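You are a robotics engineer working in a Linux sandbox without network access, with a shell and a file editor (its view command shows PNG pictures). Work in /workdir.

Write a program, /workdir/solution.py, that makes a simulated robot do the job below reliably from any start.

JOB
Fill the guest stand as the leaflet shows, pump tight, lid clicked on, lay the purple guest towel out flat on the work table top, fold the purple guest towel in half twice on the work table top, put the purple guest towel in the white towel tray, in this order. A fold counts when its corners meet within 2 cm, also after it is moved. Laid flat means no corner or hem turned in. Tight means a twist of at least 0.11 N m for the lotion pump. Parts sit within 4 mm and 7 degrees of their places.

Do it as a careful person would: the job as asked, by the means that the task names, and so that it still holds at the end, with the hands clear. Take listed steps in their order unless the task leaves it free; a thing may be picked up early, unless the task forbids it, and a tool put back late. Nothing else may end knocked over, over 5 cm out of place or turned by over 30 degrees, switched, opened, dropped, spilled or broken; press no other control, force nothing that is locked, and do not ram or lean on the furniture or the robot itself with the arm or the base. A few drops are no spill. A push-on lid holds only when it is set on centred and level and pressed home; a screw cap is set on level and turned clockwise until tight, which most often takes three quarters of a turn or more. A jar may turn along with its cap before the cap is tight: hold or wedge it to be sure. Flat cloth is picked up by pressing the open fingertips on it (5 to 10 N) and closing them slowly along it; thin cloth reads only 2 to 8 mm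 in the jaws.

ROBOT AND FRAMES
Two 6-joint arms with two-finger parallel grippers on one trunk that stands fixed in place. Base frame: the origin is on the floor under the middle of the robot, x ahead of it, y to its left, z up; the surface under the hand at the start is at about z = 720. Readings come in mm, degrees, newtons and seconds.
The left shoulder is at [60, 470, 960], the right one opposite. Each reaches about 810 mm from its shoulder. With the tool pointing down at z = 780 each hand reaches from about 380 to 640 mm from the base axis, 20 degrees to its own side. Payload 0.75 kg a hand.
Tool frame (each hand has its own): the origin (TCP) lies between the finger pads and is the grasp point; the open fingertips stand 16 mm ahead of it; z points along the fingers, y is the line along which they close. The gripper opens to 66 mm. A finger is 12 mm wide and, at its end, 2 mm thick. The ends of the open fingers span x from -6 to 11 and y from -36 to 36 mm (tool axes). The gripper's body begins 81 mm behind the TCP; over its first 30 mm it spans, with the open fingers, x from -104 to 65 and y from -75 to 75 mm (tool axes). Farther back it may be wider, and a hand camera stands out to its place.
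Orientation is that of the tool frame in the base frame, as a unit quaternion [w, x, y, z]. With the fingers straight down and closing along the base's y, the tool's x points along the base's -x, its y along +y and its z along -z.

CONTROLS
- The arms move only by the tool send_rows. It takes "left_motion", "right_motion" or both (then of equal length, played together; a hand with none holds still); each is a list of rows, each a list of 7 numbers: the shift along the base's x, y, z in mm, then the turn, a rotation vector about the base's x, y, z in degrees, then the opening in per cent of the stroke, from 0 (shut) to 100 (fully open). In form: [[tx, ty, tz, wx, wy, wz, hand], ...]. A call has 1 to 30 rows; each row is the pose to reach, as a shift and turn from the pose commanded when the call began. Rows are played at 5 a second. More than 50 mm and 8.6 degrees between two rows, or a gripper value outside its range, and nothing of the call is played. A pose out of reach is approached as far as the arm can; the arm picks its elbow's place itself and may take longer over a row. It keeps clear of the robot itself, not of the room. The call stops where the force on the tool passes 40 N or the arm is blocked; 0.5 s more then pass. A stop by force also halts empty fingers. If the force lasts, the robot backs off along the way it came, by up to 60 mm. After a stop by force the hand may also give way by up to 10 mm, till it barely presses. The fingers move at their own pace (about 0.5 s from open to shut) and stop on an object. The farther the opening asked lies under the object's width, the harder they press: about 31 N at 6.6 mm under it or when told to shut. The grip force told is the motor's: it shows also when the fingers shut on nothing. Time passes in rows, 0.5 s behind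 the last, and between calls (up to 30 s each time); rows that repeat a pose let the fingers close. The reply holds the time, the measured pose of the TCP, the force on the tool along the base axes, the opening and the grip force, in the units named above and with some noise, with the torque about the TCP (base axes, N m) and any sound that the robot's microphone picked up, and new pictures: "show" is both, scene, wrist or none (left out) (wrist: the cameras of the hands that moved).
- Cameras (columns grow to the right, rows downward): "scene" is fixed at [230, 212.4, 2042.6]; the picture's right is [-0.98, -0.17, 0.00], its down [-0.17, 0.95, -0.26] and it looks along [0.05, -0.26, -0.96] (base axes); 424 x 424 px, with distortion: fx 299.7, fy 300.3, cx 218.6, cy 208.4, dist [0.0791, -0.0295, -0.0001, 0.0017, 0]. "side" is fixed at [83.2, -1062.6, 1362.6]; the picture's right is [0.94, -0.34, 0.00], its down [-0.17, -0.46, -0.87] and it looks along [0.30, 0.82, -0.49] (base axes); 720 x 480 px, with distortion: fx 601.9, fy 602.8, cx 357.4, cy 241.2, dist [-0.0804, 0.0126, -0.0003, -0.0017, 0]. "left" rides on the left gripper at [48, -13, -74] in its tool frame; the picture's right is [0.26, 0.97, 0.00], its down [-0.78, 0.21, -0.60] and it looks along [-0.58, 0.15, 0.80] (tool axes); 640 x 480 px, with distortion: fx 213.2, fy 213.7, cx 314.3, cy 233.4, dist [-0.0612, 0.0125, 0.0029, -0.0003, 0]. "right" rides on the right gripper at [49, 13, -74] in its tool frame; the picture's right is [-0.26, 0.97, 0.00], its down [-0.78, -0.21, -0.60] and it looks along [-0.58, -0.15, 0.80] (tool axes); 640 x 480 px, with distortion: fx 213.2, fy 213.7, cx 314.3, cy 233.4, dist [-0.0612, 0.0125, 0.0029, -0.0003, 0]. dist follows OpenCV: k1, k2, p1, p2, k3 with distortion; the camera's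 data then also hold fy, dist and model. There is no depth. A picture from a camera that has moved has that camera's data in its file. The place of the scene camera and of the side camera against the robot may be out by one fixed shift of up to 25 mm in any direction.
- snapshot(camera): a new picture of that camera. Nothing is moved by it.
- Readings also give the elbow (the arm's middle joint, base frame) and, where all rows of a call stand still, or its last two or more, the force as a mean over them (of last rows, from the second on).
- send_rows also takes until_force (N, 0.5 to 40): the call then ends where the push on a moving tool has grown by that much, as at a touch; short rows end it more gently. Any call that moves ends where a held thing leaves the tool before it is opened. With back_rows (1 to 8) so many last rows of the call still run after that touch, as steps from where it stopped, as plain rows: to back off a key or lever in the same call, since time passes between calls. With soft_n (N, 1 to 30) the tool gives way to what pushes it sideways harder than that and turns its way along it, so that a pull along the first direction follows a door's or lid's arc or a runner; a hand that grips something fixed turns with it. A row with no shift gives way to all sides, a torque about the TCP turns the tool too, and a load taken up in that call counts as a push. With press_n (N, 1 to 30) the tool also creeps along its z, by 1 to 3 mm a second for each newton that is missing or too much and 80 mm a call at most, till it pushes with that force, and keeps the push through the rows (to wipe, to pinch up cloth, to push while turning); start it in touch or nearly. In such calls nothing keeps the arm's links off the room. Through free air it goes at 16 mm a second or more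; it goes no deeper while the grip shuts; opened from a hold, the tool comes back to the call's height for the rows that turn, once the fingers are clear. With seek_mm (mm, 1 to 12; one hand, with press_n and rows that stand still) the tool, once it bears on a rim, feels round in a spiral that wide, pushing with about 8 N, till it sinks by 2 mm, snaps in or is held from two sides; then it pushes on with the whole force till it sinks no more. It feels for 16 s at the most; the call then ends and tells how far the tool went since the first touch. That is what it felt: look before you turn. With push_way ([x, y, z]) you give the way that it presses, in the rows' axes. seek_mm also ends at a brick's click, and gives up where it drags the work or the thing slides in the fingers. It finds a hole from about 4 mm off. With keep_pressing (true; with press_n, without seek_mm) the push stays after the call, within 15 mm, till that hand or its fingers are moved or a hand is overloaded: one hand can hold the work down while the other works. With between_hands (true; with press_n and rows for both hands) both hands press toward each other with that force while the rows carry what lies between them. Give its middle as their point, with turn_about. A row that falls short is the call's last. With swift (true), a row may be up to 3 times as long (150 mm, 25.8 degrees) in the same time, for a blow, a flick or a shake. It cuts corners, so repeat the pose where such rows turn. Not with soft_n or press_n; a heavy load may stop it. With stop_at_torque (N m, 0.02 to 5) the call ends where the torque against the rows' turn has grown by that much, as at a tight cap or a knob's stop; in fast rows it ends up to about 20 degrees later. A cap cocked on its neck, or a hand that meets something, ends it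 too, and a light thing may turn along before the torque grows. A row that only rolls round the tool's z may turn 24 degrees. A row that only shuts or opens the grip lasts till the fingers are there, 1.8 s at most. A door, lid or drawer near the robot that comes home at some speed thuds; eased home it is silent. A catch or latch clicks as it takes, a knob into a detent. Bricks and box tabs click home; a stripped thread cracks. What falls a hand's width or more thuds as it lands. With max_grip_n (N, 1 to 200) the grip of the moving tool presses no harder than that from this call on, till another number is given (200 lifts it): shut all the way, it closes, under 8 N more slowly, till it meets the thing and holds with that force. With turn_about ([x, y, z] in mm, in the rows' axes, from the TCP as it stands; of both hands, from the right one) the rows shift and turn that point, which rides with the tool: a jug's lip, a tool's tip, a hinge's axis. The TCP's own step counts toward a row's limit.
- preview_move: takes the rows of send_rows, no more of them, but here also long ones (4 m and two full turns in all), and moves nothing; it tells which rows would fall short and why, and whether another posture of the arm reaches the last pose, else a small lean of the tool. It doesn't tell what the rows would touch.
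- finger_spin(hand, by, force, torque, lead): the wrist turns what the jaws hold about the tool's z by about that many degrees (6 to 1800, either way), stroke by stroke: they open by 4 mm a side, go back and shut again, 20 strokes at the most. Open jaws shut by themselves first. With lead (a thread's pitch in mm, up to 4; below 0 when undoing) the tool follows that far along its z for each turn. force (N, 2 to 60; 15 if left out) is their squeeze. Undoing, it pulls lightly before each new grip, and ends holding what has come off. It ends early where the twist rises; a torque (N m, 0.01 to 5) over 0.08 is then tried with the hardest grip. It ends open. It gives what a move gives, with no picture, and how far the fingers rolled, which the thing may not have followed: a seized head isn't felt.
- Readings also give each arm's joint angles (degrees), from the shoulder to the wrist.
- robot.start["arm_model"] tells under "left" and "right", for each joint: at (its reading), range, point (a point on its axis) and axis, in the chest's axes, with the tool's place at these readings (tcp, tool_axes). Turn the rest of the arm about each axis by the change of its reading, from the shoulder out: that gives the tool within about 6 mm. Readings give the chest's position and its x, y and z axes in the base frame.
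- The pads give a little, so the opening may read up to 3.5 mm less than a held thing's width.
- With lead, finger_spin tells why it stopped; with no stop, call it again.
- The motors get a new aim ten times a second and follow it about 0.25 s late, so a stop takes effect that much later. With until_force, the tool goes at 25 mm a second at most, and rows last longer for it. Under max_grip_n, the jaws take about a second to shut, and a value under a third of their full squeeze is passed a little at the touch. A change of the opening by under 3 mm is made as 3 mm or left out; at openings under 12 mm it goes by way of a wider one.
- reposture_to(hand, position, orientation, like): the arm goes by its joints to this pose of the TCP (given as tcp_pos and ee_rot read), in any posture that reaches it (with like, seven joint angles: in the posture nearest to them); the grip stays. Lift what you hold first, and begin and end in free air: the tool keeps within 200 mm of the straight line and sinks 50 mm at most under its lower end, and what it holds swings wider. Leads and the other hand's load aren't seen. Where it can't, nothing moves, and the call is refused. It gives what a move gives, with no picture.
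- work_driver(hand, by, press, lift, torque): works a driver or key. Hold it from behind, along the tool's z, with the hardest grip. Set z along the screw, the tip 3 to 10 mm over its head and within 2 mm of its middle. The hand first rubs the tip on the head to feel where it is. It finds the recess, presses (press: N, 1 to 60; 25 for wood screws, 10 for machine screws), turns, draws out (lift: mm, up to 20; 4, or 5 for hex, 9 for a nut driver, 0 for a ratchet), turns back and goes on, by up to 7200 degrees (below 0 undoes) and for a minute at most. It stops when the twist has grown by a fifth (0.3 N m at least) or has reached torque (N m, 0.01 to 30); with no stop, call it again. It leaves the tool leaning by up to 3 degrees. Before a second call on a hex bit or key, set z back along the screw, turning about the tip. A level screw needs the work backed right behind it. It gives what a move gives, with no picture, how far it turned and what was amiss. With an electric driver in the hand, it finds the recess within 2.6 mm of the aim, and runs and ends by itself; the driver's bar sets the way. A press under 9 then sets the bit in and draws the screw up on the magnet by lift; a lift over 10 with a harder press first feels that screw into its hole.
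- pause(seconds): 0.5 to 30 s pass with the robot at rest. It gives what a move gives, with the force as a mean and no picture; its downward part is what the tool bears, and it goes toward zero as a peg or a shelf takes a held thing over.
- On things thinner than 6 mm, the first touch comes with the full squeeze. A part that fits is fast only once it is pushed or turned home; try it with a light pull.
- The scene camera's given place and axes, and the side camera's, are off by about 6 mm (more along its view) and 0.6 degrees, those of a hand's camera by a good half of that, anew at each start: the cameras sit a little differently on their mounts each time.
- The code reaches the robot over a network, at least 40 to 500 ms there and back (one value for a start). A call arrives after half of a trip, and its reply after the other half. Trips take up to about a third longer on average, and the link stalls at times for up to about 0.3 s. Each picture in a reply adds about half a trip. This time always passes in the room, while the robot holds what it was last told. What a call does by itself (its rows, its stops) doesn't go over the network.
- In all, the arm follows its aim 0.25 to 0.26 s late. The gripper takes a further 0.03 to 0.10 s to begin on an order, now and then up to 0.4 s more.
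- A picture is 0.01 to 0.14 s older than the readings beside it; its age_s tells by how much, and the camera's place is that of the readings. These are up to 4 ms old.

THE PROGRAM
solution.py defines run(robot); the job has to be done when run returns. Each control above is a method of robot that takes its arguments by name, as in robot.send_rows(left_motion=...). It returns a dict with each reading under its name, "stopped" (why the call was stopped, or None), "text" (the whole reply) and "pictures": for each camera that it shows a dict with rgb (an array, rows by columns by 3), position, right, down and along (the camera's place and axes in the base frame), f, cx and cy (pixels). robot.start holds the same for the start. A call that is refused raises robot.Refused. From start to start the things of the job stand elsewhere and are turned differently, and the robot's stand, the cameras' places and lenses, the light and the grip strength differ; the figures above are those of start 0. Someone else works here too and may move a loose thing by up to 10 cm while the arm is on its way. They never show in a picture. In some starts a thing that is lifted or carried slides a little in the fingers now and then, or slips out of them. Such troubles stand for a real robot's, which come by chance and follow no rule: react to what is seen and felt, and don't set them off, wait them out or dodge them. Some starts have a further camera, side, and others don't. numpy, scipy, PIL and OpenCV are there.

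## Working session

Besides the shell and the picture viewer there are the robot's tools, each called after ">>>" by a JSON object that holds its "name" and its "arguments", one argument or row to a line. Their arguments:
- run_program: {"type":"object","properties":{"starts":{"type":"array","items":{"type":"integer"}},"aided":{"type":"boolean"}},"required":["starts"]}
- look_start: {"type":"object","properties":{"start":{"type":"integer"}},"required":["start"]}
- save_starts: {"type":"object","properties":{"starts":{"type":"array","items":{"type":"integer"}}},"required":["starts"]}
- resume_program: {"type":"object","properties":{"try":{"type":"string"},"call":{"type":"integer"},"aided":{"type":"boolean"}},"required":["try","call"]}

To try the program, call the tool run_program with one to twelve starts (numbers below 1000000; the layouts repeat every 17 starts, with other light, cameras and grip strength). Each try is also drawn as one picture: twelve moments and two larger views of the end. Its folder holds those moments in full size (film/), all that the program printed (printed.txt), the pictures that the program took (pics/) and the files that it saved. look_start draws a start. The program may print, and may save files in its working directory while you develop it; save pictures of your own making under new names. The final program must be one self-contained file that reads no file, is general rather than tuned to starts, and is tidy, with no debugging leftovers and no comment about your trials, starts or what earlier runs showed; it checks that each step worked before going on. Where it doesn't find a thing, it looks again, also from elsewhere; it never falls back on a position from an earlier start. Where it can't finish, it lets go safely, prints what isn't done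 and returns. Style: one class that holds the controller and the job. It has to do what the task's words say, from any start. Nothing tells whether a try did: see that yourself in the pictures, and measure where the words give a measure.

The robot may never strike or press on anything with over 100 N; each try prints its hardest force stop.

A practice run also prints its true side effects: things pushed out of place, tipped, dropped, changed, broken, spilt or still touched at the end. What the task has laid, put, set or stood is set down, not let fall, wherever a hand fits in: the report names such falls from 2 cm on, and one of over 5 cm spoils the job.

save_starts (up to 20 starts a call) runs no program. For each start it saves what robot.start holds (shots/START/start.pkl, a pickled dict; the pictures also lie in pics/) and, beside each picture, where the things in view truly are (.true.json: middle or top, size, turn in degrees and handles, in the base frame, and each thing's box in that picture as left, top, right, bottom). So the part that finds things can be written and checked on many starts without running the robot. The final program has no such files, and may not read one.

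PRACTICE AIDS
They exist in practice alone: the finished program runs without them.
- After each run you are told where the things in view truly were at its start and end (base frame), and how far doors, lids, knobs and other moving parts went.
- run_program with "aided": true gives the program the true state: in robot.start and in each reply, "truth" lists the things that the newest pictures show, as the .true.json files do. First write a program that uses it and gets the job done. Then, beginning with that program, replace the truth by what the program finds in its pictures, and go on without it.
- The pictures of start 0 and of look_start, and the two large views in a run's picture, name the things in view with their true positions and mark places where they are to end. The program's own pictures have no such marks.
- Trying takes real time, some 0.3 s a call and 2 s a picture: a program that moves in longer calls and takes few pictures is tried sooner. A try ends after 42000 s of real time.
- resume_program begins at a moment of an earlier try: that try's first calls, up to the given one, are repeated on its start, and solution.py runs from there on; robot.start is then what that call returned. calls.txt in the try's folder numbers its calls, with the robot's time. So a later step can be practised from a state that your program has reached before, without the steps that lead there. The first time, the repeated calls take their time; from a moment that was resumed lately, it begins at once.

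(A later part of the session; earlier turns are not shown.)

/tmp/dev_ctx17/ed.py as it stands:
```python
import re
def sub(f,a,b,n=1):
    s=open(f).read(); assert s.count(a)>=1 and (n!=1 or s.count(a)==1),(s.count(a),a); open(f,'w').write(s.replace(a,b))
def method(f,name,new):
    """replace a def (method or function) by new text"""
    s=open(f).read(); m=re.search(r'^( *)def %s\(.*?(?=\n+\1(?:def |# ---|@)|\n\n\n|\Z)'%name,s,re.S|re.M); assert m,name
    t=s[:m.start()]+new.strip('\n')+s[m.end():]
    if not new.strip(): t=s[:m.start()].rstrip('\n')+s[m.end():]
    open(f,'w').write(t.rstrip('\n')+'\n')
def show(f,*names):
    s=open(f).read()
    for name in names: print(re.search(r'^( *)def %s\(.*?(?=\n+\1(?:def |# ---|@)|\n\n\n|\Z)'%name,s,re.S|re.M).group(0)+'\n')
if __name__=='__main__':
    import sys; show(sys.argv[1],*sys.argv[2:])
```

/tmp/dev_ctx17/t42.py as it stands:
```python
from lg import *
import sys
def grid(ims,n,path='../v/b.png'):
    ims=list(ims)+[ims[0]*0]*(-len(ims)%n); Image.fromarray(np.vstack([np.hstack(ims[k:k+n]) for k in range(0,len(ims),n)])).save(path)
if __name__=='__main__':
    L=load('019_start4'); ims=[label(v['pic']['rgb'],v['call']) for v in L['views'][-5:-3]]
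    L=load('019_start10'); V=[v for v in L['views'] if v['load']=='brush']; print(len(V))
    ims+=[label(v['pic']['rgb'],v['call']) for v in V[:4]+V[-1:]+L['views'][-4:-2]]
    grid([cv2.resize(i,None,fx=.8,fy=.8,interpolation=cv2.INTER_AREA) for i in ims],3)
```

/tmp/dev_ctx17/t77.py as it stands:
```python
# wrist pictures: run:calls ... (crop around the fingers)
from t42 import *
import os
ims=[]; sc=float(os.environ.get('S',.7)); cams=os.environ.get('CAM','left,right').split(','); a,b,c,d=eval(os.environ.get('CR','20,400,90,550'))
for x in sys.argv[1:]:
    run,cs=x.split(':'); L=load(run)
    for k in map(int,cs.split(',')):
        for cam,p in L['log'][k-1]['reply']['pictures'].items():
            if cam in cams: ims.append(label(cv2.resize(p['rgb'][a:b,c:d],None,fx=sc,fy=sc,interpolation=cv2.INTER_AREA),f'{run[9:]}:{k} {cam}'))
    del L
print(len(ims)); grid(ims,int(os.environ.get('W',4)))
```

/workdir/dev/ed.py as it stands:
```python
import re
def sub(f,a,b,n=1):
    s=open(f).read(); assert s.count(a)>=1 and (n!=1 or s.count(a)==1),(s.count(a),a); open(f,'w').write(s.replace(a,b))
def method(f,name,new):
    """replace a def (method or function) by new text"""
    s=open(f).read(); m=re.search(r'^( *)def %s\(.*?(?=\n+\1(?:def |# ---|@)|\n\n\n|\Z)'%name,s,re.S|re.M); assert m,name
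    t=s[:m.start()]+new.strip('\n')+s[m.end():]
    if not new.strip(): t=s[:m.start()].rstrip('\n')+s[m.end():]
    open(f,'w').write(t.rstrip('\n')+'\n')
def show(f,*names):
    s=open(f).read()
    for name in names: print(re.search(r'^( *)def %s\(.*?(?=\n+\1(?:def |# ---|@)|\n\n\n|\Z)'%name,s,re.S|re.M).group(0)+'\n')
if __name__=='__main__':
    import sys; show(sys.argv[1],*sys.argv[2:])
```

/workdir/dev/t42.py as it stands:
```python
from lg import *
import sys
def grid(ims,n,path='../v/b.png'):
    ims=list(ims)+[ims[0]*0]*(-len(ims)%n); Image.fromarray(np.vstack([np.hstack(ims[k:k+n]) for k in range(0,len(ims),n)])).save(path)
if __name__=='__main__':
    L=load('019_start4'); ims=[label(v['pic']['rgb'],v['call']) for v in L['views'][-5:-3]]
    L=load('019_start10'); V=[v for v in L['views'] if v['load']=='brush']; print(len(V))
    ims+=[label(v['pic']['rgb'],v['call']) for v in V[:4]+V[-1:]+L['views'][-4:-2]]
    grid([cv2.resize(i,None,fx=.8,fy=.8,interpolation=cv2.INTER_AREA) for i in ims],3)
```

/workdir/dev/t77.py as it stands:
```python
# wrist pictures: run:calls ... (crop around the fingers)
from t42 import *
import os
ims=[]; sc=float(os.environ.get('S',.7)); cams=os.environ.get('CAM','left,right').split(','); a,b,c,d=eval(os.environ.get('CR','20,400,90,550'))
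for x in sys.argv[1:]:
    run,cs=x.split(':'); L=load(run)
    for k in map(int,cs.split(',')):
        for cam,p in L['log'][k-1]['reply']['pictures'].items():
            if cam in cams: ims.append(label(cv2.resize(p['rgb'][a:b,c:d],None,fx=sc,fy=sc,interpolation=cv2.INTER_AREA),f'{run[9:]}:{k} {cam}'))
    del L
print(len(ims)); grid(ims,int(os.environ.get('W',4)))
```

```bash
cd /workdir/dev && wc -l *.py | sort -n | tail -20
```

```text
    57 hooks.py
    58 p3.py
    60 dry.py
    72 job_main.py
    73 p2.py
    84 shapes.py
    96 fallen.py
   113 arms.py
   155 p142.py
   171 cloth.py
   188 p140.py
   203 core.py
   212 p1.py
   232 things.py
   289 job_base.py
   575 job_towel.py
   790 job_stand.py
  2431 lib_old.py
  2644 lib.py
 11344 total
```

```bash
cd /workdir/dev && python ed.py job_stand.py face_bristles stand_brush 2>&1 | head -120; grep -n "    def " job_stand.py | awk -F'def ' '{print $2}' | cut -d'(' -f1 | tr '\n' ' '
```

```text
    def face_bristles(self):
        """Take the standing brush by its flat head, set it upright and turn the bristles as in the leaflet."""
        for turns in range(4):
            lean, bearing = self.see_bristles()
            wanted = heading_of(self.board('stand')) - 90
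            if turns and abs(wrap(bearing - wanted)) < 20 and (np.linalg.norm(lean) < 4.5 or turns == 3):
                return
            start, end, ahead = (wrap(bearing + 180), wanted + 180, 1.8) if abs(bearing) > 40 else (bearing, wanted, -2.5)
            self.move('right', self.way_round('right', self.pose('right'), self.over_brush(start, 28, lean, ahead)), speed=60)
            self.settle('right', self.over_brush(start, 10, lean, ahead), 1.2)
            self.move('right', self.over_brush(start, -11, lean, ahead), speed=30)
            if self.pose('right')[2, 3] < self.over_brush(start, -6)[2, 3]:
                self.grip({'right': 0}, 6)
                say('  gap', self.gap('right'))
                shares = np.linspace(0, 1, int(2 + abs(end - start) / 10))
                path = [self.over_brush(start + s * (end - start), -10.5, (1 - s) * lean + s * np.array([0, 1.5]), ahead) for s in shares]
                self.move('right', path, speed=40)
                self.settle('right', path[-1], 1.0)
                self.grip({'right': 26}, 5)
            self.move('right', lifted(self.pose('right'), 30), speed=60)
        raise Trouble('the toothbrush could not be turned')


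    def stand_brush(self):
        """Turn the brush upright and lower it into its socket."""
        self.pick_brush()
        self.see_load(self.look('right'))

        def seat():
            return self.where('socket') + [0, 0, SOCKET[2] - SOCKET_DEPTH]

        self.travel('right', tool_at(seat() + [-15, -25, 130], tool_axes(60, 10)), speed=100, show=True)
        self.see_load(self.look('right'))
        self.travel('right', self.holding(seat() + [-25, -45, SOCKET_DEPTH + 25], 60), speed=100, show=True)
        self.see_load(self.look('right'))
        heading = self.carry(seat(), SOCKET_DEPTH + 12, ['socket'], (45, 60, 75))
        self.insert(seat, SOCKET_DEPTH, heading, force=0, probe=2.5)
        self.empty.discard('socket')
        self.move('right', self.pose('right'))
        self.load = None
        self.note('brush', seat())
        self.grip({'right': 26}, 4)
        back = self.pose('right') @ frame([0, 0, -45])
        self.move('right', [back, lifted(back, 120), tool_at(seat() + [-20, -35, 200], tool_axes(heading), PAD)], speed=100)

where note over ground cylinders load_mask check search look_down views_of locate_board locate survey joints_at room_in_joints obstacles top_of room other_arm travel way_round roomiest lean_for pick close_on take_load holds see_load holding load_foot align carry lower hook pose insert seat let_go find_fallen righting_grasp take_fallen stand_up place_of seat confirm spare_spot room_at open_spot set_aside put_back park lay_soap close_pot rim heading bearing pressing neck hang_pump set_pump see_pump take_head grasp bear_down twist screw_pump face_nozzle turn_from find_brush brush_grasp pick_brush stand_brush seat over_brush see_bristles face_bristles 
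```

```bash
cd /workdir/runs/064_start20 && ls; grep -n "DROP brush" log.txt; awk '/DROP brush/{f=1} f' log.txt | cut -c1-200 | head -90
```

```text
calls.txt
film
film.png
log.pkl
log.txt
marks.pkl
pics
printed.txt
solution.py
291:NOTE DROP brush 7 353
NOTE DROP brush 7 353
  STOP 355 the held thing left the tool []
NOTE the right arm was stopped: the held thing left the tool 356 851.5
  brush 0.8709677419354839 [ 267.9 -311.6  738.7] [ 33.  -46.9  -0. ]
  brush 0.6891891891891891 [ 342.7 -413.7  737.9] [-19.   54.    0.1]
  brush 0.7638888888888888 [ 342.8 -417.2  737.1] [-18.5  54.2  -0.1]
  brush 0.6842105263157895 [ 343.  -416.4  736. ] [-18.7  54.1  -0.3]
  brush 0.582089552238806 [ 343.2 -416.6  735.8] [-18.9  54.1  -0.3]
  closed 10.6 [54.5  1.4 26.1] [54.7 -0.  25.8]
    load 33 0.49 [48.1 -0.9 48.8] [-72.8  50.6]
    load 33 0.42 [48.2 -0.9 48.8] [-24.7  43. ]
    load 33 0.53 [58.2 -0.9 55.6] [-0.   0.1]
    load 33 0.52 [66.  -0.5 59.1] [0.2 0.3]
    load 33 0.55 [66.  -0.5 59.1] [-0.4 -0.1]
    load 33 0.51 [66.1 -0.5 59. ] [0.2 0.2]
  aligned 2 [-0.5  0.4 -0.5]
  lowered -2.8011367996460876 [-2.7  1.1 27.2] [-2.0, 0.4, -2.2]
  seated [12.2 14.2 20.1] [4.2, 2.4, 11.9]
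    load 33 0.51 [72.2 -0.6 50.1] [-2.1  5. ]
    load 33 0.5 [72.2 -0.7 50.1] [-0.1  0.4]
    load 33 0.5 [72.3 -0.7 50. ] [-0.1 -0.1]
    load 33 0.49 [72.2 -0.7 50. ] [0.1 0.1]
    load 33 0.45 [72.2 -0.7 50. ] [0.1 0.1]
    load 33 0.51 [72.2 -0.8 49.9] [0.1 0.1]
  aligned 5 [-0.8  0.7 -0.8]
  lowered 0.8797676133979166 [ 1.1  1.1 30.9] [0.2, 0.5, -1.7]
  seated [11.7 12.3 16.9] [5.9, 2.2, 8.6]
    load 33 0.56 [75.7 -0.7 30.3] [-5.3 11.2]
    load 33 0.52 [58.8 -1.3 26.6] [-0.4  0.2]
    load 33 0.58 [70.8 -1.7 28.9] [ 0.5 -0.5]
    load 33 0.48 [70.8 -1.8 28.9] [ 0.2 -0. ]
    load 33 0.52 [79.  -2.1 29.9] [0.2 0.4]
    load 33 0.54 [83.3 -2.  39.7] [ 2.5 -6.3]
  aligned 5 [ 6.2  6.  -6.5]
  lowered 1.3165611204813104 [ 2.5 -0.4 31.3] [-0.8, -0.3, -0.3]
  seated [ 7.   4.4 11.4] [1.9, 3.5, 7.0]
    load 33 0.57 [95.2 -2.5 41.9] [ 0.2 -1.2]
    load 33 0.5 [95.2 -2.5 41.8] [-0.2 -0.2]
    load 33 0.5 [95.2 -2.6 41.7] [-0.2 -0.1]
    load 33 0.62 [102.6  -2.7  44.1] [ 0.2 -0.1]
    load 33 0.58 [102.6  -2.7  44.1] [ 0.1 -0.1]
    load 33 0.58 [102.5  -2.6  44.1] [-0.1  0.1]
  aligned 5 [-0.4 -0.1 -0.8]
  lowered 0.9294525781009497 [ 2.7 -1.5 30.9] [4.3, -0.6, -1.8]
  seated [-0.3  0.6  0.2] [0.2, 0.2, -0.7]
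== turn the bristles (416) 979.2
  bristles [-5.5  9.5] 123.0 0.42096773 TRUE brush [100.  -9.  -2.] tilt 81 yaw 139.0
  bristles [1.2 5.8] -146.0 0.60366356 TRUE brush [100.  -9.  -2.] tilt 81 yaw 139.0
  gap 0.0
  bristles [-5.8  9.5] 120.5 0.41052866 TRUE brush [100.  -9.  -2.] tilt 81 yaw 139.0
  bristles [0.5 6.5] -146.0 0.61527514 TRUE brush [100.  -9.  -2.] tilt 81 yaw 139.0
  gap 0.0
  bristles [-6.5  8.5] 113.0 0.39497533 TRUE brush [100.  -9.  -2.] tilt 81 yaw 139.0
  bristles [1.  6.2] -144.75 0.61685467 TRUE brush [100.  -9.  -2.] tilt 81 yaw 139.0
  gap 0.0
  bristles [-11.8   8. ] 88.0 0.4210552 TRUE brush [100.  -9.  -2.] tilt 81 yaw 139.0
  bristles [1.8 6.2] -144.75 0.61486465 TRUE brush [100.  -9.  -2.] tilt 81 yaw 139.0
  gap 0.0
NOTE the toothbrush could not be turned 465 1084.4
  bristles [-5.8 10. ] 121.75 0.42044687 TRUE brush [100.  -9.  -2.] tilt 81 yaw 139.0
  bristles [1. 6.] -146.0 0.6024928 TRUE brush [100.  -9.  -2.] tilt 81 yaw 139.0
  gap 0.0
  bristles [-6.   9.5] 121.75 0.42323923 TRUE brush [100.  -9.  -2.] tilt 81 yaw 139.0
  bristles [1.2 5.8] -146.0 0.6019718 TRUE brush [100.  -9.  -2.] tilt 81 yaw 139.0
  gap 0.0
  bristles [-5.5  9.5] 123.0 0.42993173 TRUE brush [100.  -9.  -2.] tilt 81 yaw 139.0
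  bristles [0.8 5.8] -146.0 0.6114247 TRUE brush [100.  -9.  -2.] tilt 81 yaw 139.0
  gap 0.0
  bristles [-6.   8.8] 118.0 0.40190023 TRUE brush [100.  -9.  -2.] tilt 81 yaw 139.0
  bristles [1.  6.2] -144.75 0.60851073 TRUE brush [100.  -9.  -2.] tilt 81 yaw 139.0
  gap 0.0
NOTE the toothbrush could not be turned 510 1186.9
  bristles [-5.2  9.8] 121.75 0.40612265 TRUE brush [100.  -9.  -2.] tilt 81 yaw 139.0
  bristles [0.8 5.8] -146.0 0.6035691 TRUE brush [100.  -9.  -2.] tilt 81 yaw 139.0
  gap 0.0
  bristles [-7.5  8.5] 110.5 0.3999256 TRUE brush [100.  -9.  -2.] tilt 81 yaw 139.0
  bristles [2.5 6.5] -144.75 0.6257501 TRUE brush [100.  -9.  -2.] tilt 81 yaw 139.0
  gap 0.0
  bristles [-6.   9.5] 118.0 0.4152243 TRUE brush [100.  -9.  -2.] tilt 81 yaw 139.0
  bristles [1.2 6.2] -144.75 0.595849 TRUE brush [100.  -9.  -2.] tilt 81 yaw 139.0
  bristles [-5.5  4.8] 103.0 0.030035496 TRUE brush [100.  -9.  -2.] tilt 81 yaw 139.0
NOTE the toothbrush does not stand in its socket 535 1247.2
  bristles [-5.8 10. ] 119.25 0.4170059 TRUE brush [100.  -9.  -2.] tilt 81 yaw 139.0
  bristles [1.2 5.2] -146.0 0.59524184 TRUE brush [100.  -9.  -2.] tilt 81 yaw 139.0
  bristles [-4.8  5. ] 108.0 0.024368584 TRUE brush [100.  -9.  -2.] tilt 81 yaw 139.0
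NOTE the toothbrush does not stand in its socket 538 1257.7
  bristles [-4.5 11. ] 121.75 0.43852162 TRUE brush [100.  -9.  -2.] tilt 81 yaw 139.0
  bristles [1.5 6. ] -146.0 0.60625106 TRUE brush [100.  -9.  -2.] tilt 81 yaw 139.0
  gap 0.0
  bristles [-5.  10.5] 125.5 0.44799486 TRUE brush [100.  -9.  -2.] tilt 81 yaw 139.0
```

```bash
cd /workdir/dev && python ed.py job_stand.py find_fallen righting_grasp take_fallen stand_up neck hang_pump set_pump 2>&1; cat job_main.py
```

```text
    def find_fallen(self, name, point):
        """The pose of a thing that lies any way near point; the things that it may have pushed are found anew too."""
        thing = from_any_side(name)
        for middle in point[:2] + np.array([(0, 0), (-40, -170), (0, 200), (160, 0), (-160, 0)]):
            views = [self.look_down('right', middle + [0, side], 260, -side / 2) for side in (-50, 50)]
            for other in PLACES:
                if other != name and other in self.stands and self.stands[other][0] == 'blue tray':
                    any(self.search(other, view, self.where(other), 45) for view in views)
            others = self.cylinders([name, 'holder'])
            pose, share = best_fallen(thing, views, middle, others, [], self.chance)
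            say('  fallen', name, round(share, 2), pose[:3, 3], tilt_of(pose), rel(self.robot, name))
            if share > 0.4:
                middle, heading = apply(pose, [0, 0, thing.middle]), wrap(angle_of(pose[:2, 2]) + 90, 180)
                views = [self.look_down('right', middle + turn([0, 0, heading]) @ [20, side, 0], 220, heading) for side in (-90, 0, 90)]
                pose, share = best_fallen(thing, views, middle, others, [pose, frame([*middle[:2], self.ground(middle)])], self.chance)
                say('  fallen', name, round(share, 2), pose[:3, 3], tilt_of(pose), len(self.robot.log))
                if share > 0.55:
                    return pose
        raise Trouble(f'the {name} was not found')

    def righting_grasp(self, name, pose, opening):
        """The best of righting_holds that has room where the thing lies: the grasp, and the rest of that hold."""
        boxes, choices = hand_boxes('right', opening), []
        lowest = TABLE + (26 if self.over('blue tray', pose[:3, 3], 40) else 12)
        for cost, hold, *rest in righting_holds(name):
            for grasp in (pose @ frame(axes=turn([0, 0, roll])) @ hold for roll in range(0, 360, 12)):
                floor = self.ground(apply(grasp, [[0, -opening / 2, 16], [0, opening / 2, 16]])).min()
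                if lowest_of(boxes[:4], grasp) > lowest and lowest_of(boxes, grasp) > floor:
                    choices.append((cost + (180 - tilt_of(grasp)) ** 2 / 900 + 20 * abs(grasp[2, 1]), grasp, *rest))
        best = self.roomiest([choice[:2] for choice in choices], opening, [name], squeeze=6)
        return next(choice[1:] for choice in choices if choice[1] is best)

    def take_fallen(self, name, pose):
        """Try to take up a fallen thing; tells whether it is held so that it can be stood up."""
        thing = from_any_side(name)
        width, middle = 2 * thing.solids[0][0], [0, 0, thing.middle]
        opening, back = min(STROKE, width + 12), frame([0, 0, -15 - np.hypot(BULK[name][1] - thing.middle, width / 2)])
        grasp, release, upright = self.righting_grasp(name, pose, opening)
        self.travel('right', lifted(grasp @ back, 10), opening, speed=100, show=True)
        seen, _, share = fit_round(thing, self.look('right'), pose, [3, 3, 1.5, 1, 1, 1])
        say('  righting', upright, round(180 - tilt_of(grasp)), round(180 - tilt_of(release)), round(heading_of(grasp)), round(share, 2), apply(seen, middle) - apply(pose, middle), len(self.robot.log))
        if share < 0.35:
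            return False
        grasp = frame(apply(seen, middle) - apply(pose, middle)) @ grasp
        self.settle('right', grasp @ back, 1.5)
        self.move('right', grasp, speed=40, until_force=28)
        if np.linalg.norm(offset(grasp, self.pose('right'))[:3]) < 8 and self.close_on(grasp, width):
            self.take_load(name, inverse(release))
        else:
            say('  missed', offset(grasp, self.pose('right')), self.gap('right'))
            self.grip({'right': opening})
            self.move('right', self.pose('right') @ back, speed=60)
        self.move('right', lifted(self.pose('right'), 50), speed=50)
        return upright and self.load == name

    def stand_up(self, name, point):
        """Find a thing that has gone astray near point and, unless it stands, stand it up; the pump is hung into the flask."""
        middle = np.array([0, 0, from_any_side(name).middle])
        for _ in range(6):
            pose = self.find_fallen(name, point)
            point = apply(pose, middle)
            if abs(wrap(tilt_of(pose), 180)) < 12 if name == 'soap' else tilt_of(pose) < 6:
                return self.note(name, point - middle)
            self.note(name, np.r_[point[:2], self.ground(point)])
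            if self.take_fallen(name, pose) and name == 'pump':
                self.hang_pump(ALL_ROUND)
                return self.let_go()
            if self.load:
                point = self.open_spot()
                self.set_aside(point)
        raise Trouble(f'the {name} could not be stood up')

    def neck(self, rise=0.0):
        """Where the pump's foot is as it hangs loose in the flask."""
        return self.where('flask') + [0, 0, PUMP_LOOSE + rise]

    def hang_pump(self, headings):
        """Lower the pump into the flask until its collar rests on the neck; gives the hand's heading."""
        heading = self.carry(self.neck(), 50, ['flask'], headings)
        self.insert(lambda: self.neck(12), 64 - PUMP_LOOSE, heading, 0.7, 'flask', 0)
        for _ in range(3):
            self.align(lambda: self.neck(9), heading, 0.9, 'flask')
            if self.lower(self.neck(-2), heading) < 4.8:
                break
        return heading

    def set_pump(self):
        """Take the pump from where it hangs, set it on the flask and start its thread."""
        view = self.locate('pump', self.where('pump'), 110, 205 + self.where('pump')[2] - TABLE)
        if self.stands['pump'][0] == 'blue tray':
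            self.note('holder', self.where('pump') - [0, 0, PUMP_FOOT])
        nozzle = wrap(BEARINGS[nozzle_votes(view, self.where('pump')).argmax()], 180)
        self.pick('pump', self.place_of('pump'), [nozzle + side for side in (30, 15, 0, -20)])
        self.move('right', lifted(self.pose('right'), 56), speed=40)
        heading = self.hang_pump([self.bearing('right', self.neck()) + 155])
        self.bear_down(heading, 6)
        self.twist(heading, 310)
        self.in_hand = inverse(self.pose('right')) @ frame(self.neck(-2.0))
        self.let_go()


    # ------------------------------------------------------------ the whole job

    def free_hands(self):
        """Set down what the hands still hold and open them; a thing that was lost is noted where it fell."""
        if not self.load:
            self.put_down()
        elif not self.holds():
            if self.load != 'brush':
                self.astray[self.load] = self.load_foot()
            self.load = None
            self.grip({'right': STROKE})
        elif self.load not in ('pump', 'brush'):
            self.move('right', lifted(self.pose('right'), 20), speed=40)
            self.set_aside(self.spare_spot(self.load) if tilt_of(self.as_taken) > 148 else self.open_spot())
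        elif self.load == 'pump' and np.linalg.norm(self.load_foot() - self.place_of('pump')) < 25:
            self.let_go()
        else:
            self.put_back()

    def attempt(self, step, *names):
        """Do a step; where it goes wrong, free the hands, stand up what has fallen and begin it again."""
        for count in range(14 if step == self.put_towel_away else 6):
            if self.reply['time'] > self.PATIENCE:
                break
            try:
                if count:
                    self.free_hands()
                while self.astray:
                    self.stand_up(*self.astray.popitem())
                return step(*names)
            except Trouble as trouble:
                print(trouble); say('NOTE', trouble, len(self.robot.log), self.reply['time'])
        raise Trouble('a step went wrong again and again')

    def find_towel_tray(self):
        self.locate_board('left', 'white tray', [420, 280])
        self.look_down('left', self.board('white tray')[:2, 3] + [-30, -130], 230, -50)

    def work(self):
        steps = [('find the things', self.survey),
                 ('stand the mug in its well', self.seat, 'mug'),
                 ('stand the flask in its well', self.seat, 'flask'),
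                 ('set the pump on the flask', self.set_pump),
                 ('screw the pump tight', self.screw_pump),
                 ('turn the nozzle to the front', self.face_nozzle),
                 ('take the lid off the stand', self.park, 'lid'),
                 ('stand the toothbrush in its socket', self.stand_brush),
                 ('turn the bristles', self.face_bristles),
                 ('stand the pot in its well', self.seat, 'pot'),
                 ('stand the dish in its well', self.seat, 'dish'),
                 ('click the lid on', self.close_pot),
                 ('lay the soap in its dish', self.lay_soap),
                 ('find the towel tray', self.find_towel_tray),
                 ('lay the towel out, fold it twice and put it in its tray', self.put_towel_away)]
        try:
            while steps:
                say('==', steps[0][0], '(%d)' % mark(self, self.robot), self.reply['time'])
                self.attempt(*steps[0][1:])
                print(f'Done after {self.reply["time"]:.0f} s: {steps.pop(0)[0]}.')
                if len(steps) == 2: self.look_down('right', self.board('stand')[:3, 3]); say('STAND', [rel(self.robot, n)[5:] for n in list(NAMES)[:8]])
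        except (Trouble, self.robot.Refused) as trouble:
            print(f'Given up: {trouble}. Not done: {", ".join(step[0] for step in steps)}.'); say('NOTE given up', trouble)
        for step, *names in [(self.free_hands,)] + [(self.stand_by, hand) for hand in HANDS]:
            try:
                step(*names)
            except (Trouble, self.robot.Refused) as trouble:
                print(trouble)


def run(robot):
    Job(robot).work()
```

```bash
cd /workdir/runs/064_start19 && awk '/righting True/{f=1} f' log.txt | cut -c1-200 | head -60
```

```text
  righting True 36 70 174 0.83 [ 0.1 -0.9 -1. ] 69
    load 33 0.5 [39.8 -0.7 22.5] [0.4 0.2]
    tip 0.23 [-0.2  0.6 -0. ]
    under 0.72 [-0.7 -0.7 -0.6]
    load 1 0.71 [40.  -1.1 22.2] [0.5 0. ]
    tip 0.12 [0.3 0.5 0. ]
    under 0.69 [ 0.7 -0.3 -0.9]
    load 1 0.66 [40.  -1.2 22.2] [-0.2  0.2]
    tip 0.08 [-0.1  0.2 -0. ]
    under 0.67 [ 0.1 -0.1 -0.9]
    load 1 0.62 [40.  -1.2 22.1] [-0.2  0.3]
    tip 0.23 [-0.3  0.3 -0. ]
    under 0.65 [ 0.2 -0.1 -0.9]
    load 1 0.66 [39.7 -1.3 21.7] [0.2 1.1]
    tip 0.23 [-0.9 -1.1 -0. ]
    under 0.66 [ 0.3 -0.2 -0.9]
    load 1 0.69 [39.6 -1.3 21.7] [-0.1 -0. ]
    tip 0.19 [ 0.5  0.8 -0. ]
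    under 0.69 [ 0.2  0.3 -0.7]
  aligned 5 [0.  1.1 1.9]
  lowered 8.626833799741917 [ 6.   1.4 25.6] [1.6, 0.1, 4.8]
    load 1 0.75 [39.1 -0.8 21.7] [ 0.5 -0.3]
    tip 0.77 [-0.5  1.1 -0. ]
    under 0.75 [ 0.1 -0.  -0.8]
    load 1 0.78 [39.4  0.4 21. ] [-0.1 -0.4]
    tip 0.5 [-0.6  0.1 -0. ]
    under 0.66 [ 0.2  0.  -1. ]
    load 1 0.78 [39.4  0.4 21. ] [-0.2 -0.2]
    tip 0.62 [-0.7  0.2 -0. ]
    under 0.61 [-0.1  0.1 -1. ]
  aligned 2 [ 0.2  0.5 -1.7]
  lowered 7.939952131021528 [ 3.5 -0.2 24.9] [0.4, 0.0, 4.2]
    load 1 0.77 [39.5  0.7 19.9] [0.4 0.3]
    tip 0.35 [-0.1 -1.3  0. ]
    under 0.74 [-0.6  0.2 -0.7]
    load 1 0.78 [39.3  0.5 19.7] [0.4 0.5]
    tip 0.38 [-0.5 -0.9  0. ]
    under 0.64 [ 0.5  0.2 -0.9]
    load 1 0.75 [39.2  0.5 19.7] [0.4 0.5]
    tip 0.19 [-0.3 -1.   0. ]
    under 0.69 [ 0.3 -0.3 -1.1]
    load 1 0.84 [39.2  0.5 19.8] [-0.  -0.2]
    tip 0.27 [-0.3 -0.9  0. ]
    under 0.7 [ 0.  -0.1 -1. ]
    load 1 0.78 [39.1  0.5 19.9] [ 0.1 -0.3]
    tip 0.38 [-0.8 -0.7 -0. ]
    under 0.66 [-0.1  0.4 -0.9]
    load 1 0.75 [39.1  0.5 19.9] [ 0. -0.]
    tip 0.38 [-0.6 -0.8 -0. ]
    under 0.63 [-0.  -0.1 -1.1]
  aligned 5 [ 0.4  0.9 -0.6]
  lowered 8.238443277308761 [ 3.7 -1.1 25.2] [-0.9, -1.5, 5.8]
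    load 1 0.65 [39.4  0.9 20.2] [-0.3 -0.6]
    tip 0.12 [-0.   0.1 -0. ]
    under 0.69 [-0.1 -0.1 -0.9]
    load 33 0.81 [40.   0.5 15.7] [1.3 5.2]
    tip 0.12 [-0.7 -1.  -0. ]
    under 0.66 [ 0.1 -0.2 -0.9]
    load 1 0.78 [40.1  0.5 15.8] [ 0.1 -0.3]
    tip 0.15 [ 0.2  0.3 -0. ]
```

```bash
cd /workdir/dev && python ed.py job_stand.py see_load load_foot align carry lower insert 2>&1; sed -n 68,90p ../runs/064_start19/calls.txt | cut -c1-150
```

```text
    def see_load(self, view):
        """Measure how the load lies in the fingers, also if it has slid or tipped; tells whether it was seen there."""
        thing, tool = THINGS[self.load], self.pose('right')
        if not self.holds():
            return False
        pose, pads = tool @ self.in_hand, apply(tool, PAD)
        lever = np.eye(6)
        lever[:3, 3:] = np.radians(np.cross(np.eye(3), pose[:3, 3] - pads)).T
        mix = lever @ np.kron(np.eye(2), tool[:3, :3]) * [1.5, 0.8, 1.5, 1.0, 2.0, 0.2]
        fits = [fit_round(thing, view, pose, mix @ mix.T * (0.05 if self.load == 'brush' else 1))]
        for slides, tips in (((4, -4, 8, -8, 12, -12, 17, -17), (0,)), ((0, 6, -6, 12), (-7, 7, -14, 14, -22, 22))):
            if max(fit[2] for fit in fits) < 0.62:
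                fits += [fit_round(thing, view, nudged(pose, lever @ np.r_[0, 0, -slide, tip * tool[:3, 1]]), mix @ mix.T)
                         for slide in slides for tip in tips]
        pose, _, share = max(fits, key=lambda fit: fit[2] + 0.06 * (fit is fits[0]))
        say('    load', len(fits), round(share, 2), (inverse(tool) @ pose)[:3, 3], turn_of(pose[:3, :3])[:2])
        if share > 0.4 and self.load == 'pump':
            x, y, z = pose[:3, 3]
            tip, _, seen = fit_round(TUBE, view, pose, [1.5, 1.5, 0.1, 0.1, 0.1, 0.1], [(x, y, 13.3, z + 33, z + 47.5)], (5, 3, 2))
            say('    tip', round(seen, 2), tip[:3, 3] - pose[:3, 3])
            if seen > 0.6:
                swing = np.degrees(np.cross(tip[:3, 3] - pose[:3, 3], pose[:3, 2]) / 45)
                pose = frame(tip[:3, 3], turn(swing) @ pose[:3, :3])
        if share > 0.4:
            self.in_hand = inverse(tool) @ pose
        return share > 0.4

    def load_foot(self):
        return (self.pose('right') @ self.in_hand)[:3, 3]

    def align(self, target, heading, within, under=None):
        """Bring the load's foot to target(), by sight; under is the thing that it is to go onto."""
        for _ in range(6):
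            view = self.look('right')
            if not self.see_load(view):
                raise Trouble(f'the {self.load} slipped')
            if under:
                foot, share = self.check(under, view)
                say('    under', round(share, 2), foot - self.where(under))
                if share > 0.3 and np.linalg.norm(foot - self.where(under)) < 3:
                    self.note(under, np.r_[foot[:2], self.where(under)[2]])
            goal, miss = self.holding(target(), heading), self.load_foot() - target()
            if self.room('right', goal, self.gap('right'), self.obstacles([under])) < -2 or self.room_in_joints('right', goal) < 0:
                raise Trouble(f'the {self.load} has tipped in the fingers')
            if np.hypot(*miss[:2]) < within and abs(miss[2]) < 2 and np.abs(offset(goal, self.pose('right'))[3:]).max() < 1:
                break
            if self.move('right', nudged(goal, np.r_[miss * 0.15, 0, 0, 0]), speed=40, show=True):
                raise Trouble(f'the {self.load} could not be brought over its place')
        say('  aligned', _, miss)

    def carry(self, target, rise, skip=(), headings=HEADINGS):
        """Carry the load until its foot hovers by rise over target; gives the hand's heading."""
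        poses = [(abs(heading) / 30, self.holding(target, heading)) for heading in headings]
        best = self.roomiest(poses, min(STROKE, self.gap('right') + 14), skip, rise + 25)
        self.travel('right', lifted(best, rise), speed=100, show=True)
        return next(heading for heading, (_, pose) in zip(headings, poses) if pose is best)

    def lower(self, foot, heading):
        """Lower the load toward foot, with the soft arm as a spring; gives how far above it the load has stayed."""
        self.move('right', self.holding(foot, heading), speed=25, touch=True)
        return self.load_foot()[2] - foot[2]

    def insert(self, place, depth, heading, within=0.7, under=None, force=2.5, probe=1.5, straight=8):
        """Lower the load onto place(), which lies by depth under the rim that it has to pass.

        The camera tells distance poorly, so further tries lie by probe nearer and farther;
        after so many straight tries the load is hooked in."""
        for count, shift in enumerate((0, -1, 1, 0, -2, 2, -1, 1)[:straight + 4]):
            def seat(rise=0.0):
                return place() + (count < straight) * shift * probe * turn([0, 0, heading])[:, 0] + [0, 0, rise]

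            if count < straight:
                self.align(lambda: seat(depth + 4), heading, within, under)
                self.lower(seat(max(-2, depth - 8)), heading)
            else:
                self.align(lambda: seat(depth + 7), heading, 1.2)
                self.hook(seat(depth), heading, -1)
            say('  lowered', self.load_foot()[2] - seat(depth - 8)[2], self.load_foot() - seat(), self.reply['right_force'])
            if self.load_foot()[2] < seat(depth - 3.5)[2]:
                self.lower(self.pressing('right', seat(), force), heading)
                say('  seated', self.load_foot() - seat(), self.reply['right_force'])
                if self.load_foot()[2] < seat(min(5, depth / 2))[2]:
                    return
            self.move('right', lifted(self.pose('right'), seat(depth + 7)[2] - self.load_foot()[2]), speed=40, show=True)
        raise Trouble(f'the {self.load} would not go into its place')

68 172.2 s send_rows
69 182.7 s send_rows
70 184.6 s send_rows
71 185.8 s send_rows
72 187.0 s send_rows
73 189.9 s send_rows
74 191.1 s send_rows
75 193.6 s send_rows
76 196.2 s send_rows
77 201.2 s send_rows
78 205.3 s send_rows
79 207.4 s send_rows
80 208.7 s send_rows
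81 210.0 s send_rows
82 211.3 s send_rows
83 212.5 s send_rows
84 213.8 s send_rows
85 215.9 s send_rows
86 217.5 s send_rows
87 219.2 s send_rows
88 220.5 s send_rows
89 222.6 s send_rows
90 224.2 s send_rows
```

```bash
cd /workdir/dev && python t77.py 064_start19:78,84,86,92 && grep -n "lowered\|seated" ../runs/064_start19/log.txt | sed -n 3,24p | cut -c1-120
```

```text
4
16:  lowered 7.37211902195952 [ 1.7  0.6 13.4] [-7.9, -1.5, 10.3]
22:  lowered 0.4311999605172332 [-0.4  0.4  6.4] [1.3, 1.3, -1.9]
23:  seated [-0.8 -0.3  0.6] [1.6, 0.4, 2.9]
54:  lowered 8.626833799741917 [ 6.   1.4 25.6] [1.6, 0.1, 4.8]
65:  lowered 7.939952131021528 [ 3.5 -0.2 24.9] [0.4, 0.0, 4.2]
85:  lowered 8.238443277308761 [ 3.7 -1.1 25.2] [-0.9, -1.5, 5.8]
105:  lowered 7.82422020157685 [ 3.4 -0.9 24.8] [-0.4, -0.5, 5.2]
125:  lowered 8.35343215437274 [ 3.  -0.7 25.4] [-0.8, -0.4, 6.5]
145:  lowered 8.171085707134125 [ 3.8  1.3 25.2] [-1.6, -1.6, 5.8]
156:  lowered 8.183206237170225 [ 3.5  0.1 25.2] [-2.2, -0.4, 5.6]
170:  lowered -0.14944742212310302 [ 0.  -0.8 16.9] [-2.0, -0.5, 0.4]
171:  seated [ 5.8 -2.3 13.2] [-1.1, -1.9, 9.0]
190:  lowered 0.5800308601632196 [-0.4  0.4 17.6] [1.6, -0.2, -0.7]
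191:  seated [ 6.8 -1.6 13.9] [-1.0, -0.3, 10.3]
202:  lowered 8.994727342411352 [ 4.  -0.8 26. ] [-1.0, -1.7, 6.4]
210:  lowered 9.186874899174313 [ 5.  -0.5 26.2] [1.2, 0.6, 4.0]
224:  lowered 9.395058527202764 [ 4.3 -1.1 26.4] [-0.6, 0.1, 5.9]
244:  lowered 9.421053732598011 [ 4.9 -2.1 26.4] [0.4, -0.8, 7.2]
264:  lowered 7.2458061504562465 [ 4.1 -2.8 24.2] [0.9, -0.4, 5.3]
278:  lowered 0.1755898789594994 [ 0.4  1.1 17.2] [1.8, 1.0, -1.3]
279:  seated [-1.1  0.3 -0.9] [-0.9, 0.0, 0.0]
341:  lowered -2.13267406057264 [-0.7 -0.8 14.9] [2.6, 1.1, -1.2]
```

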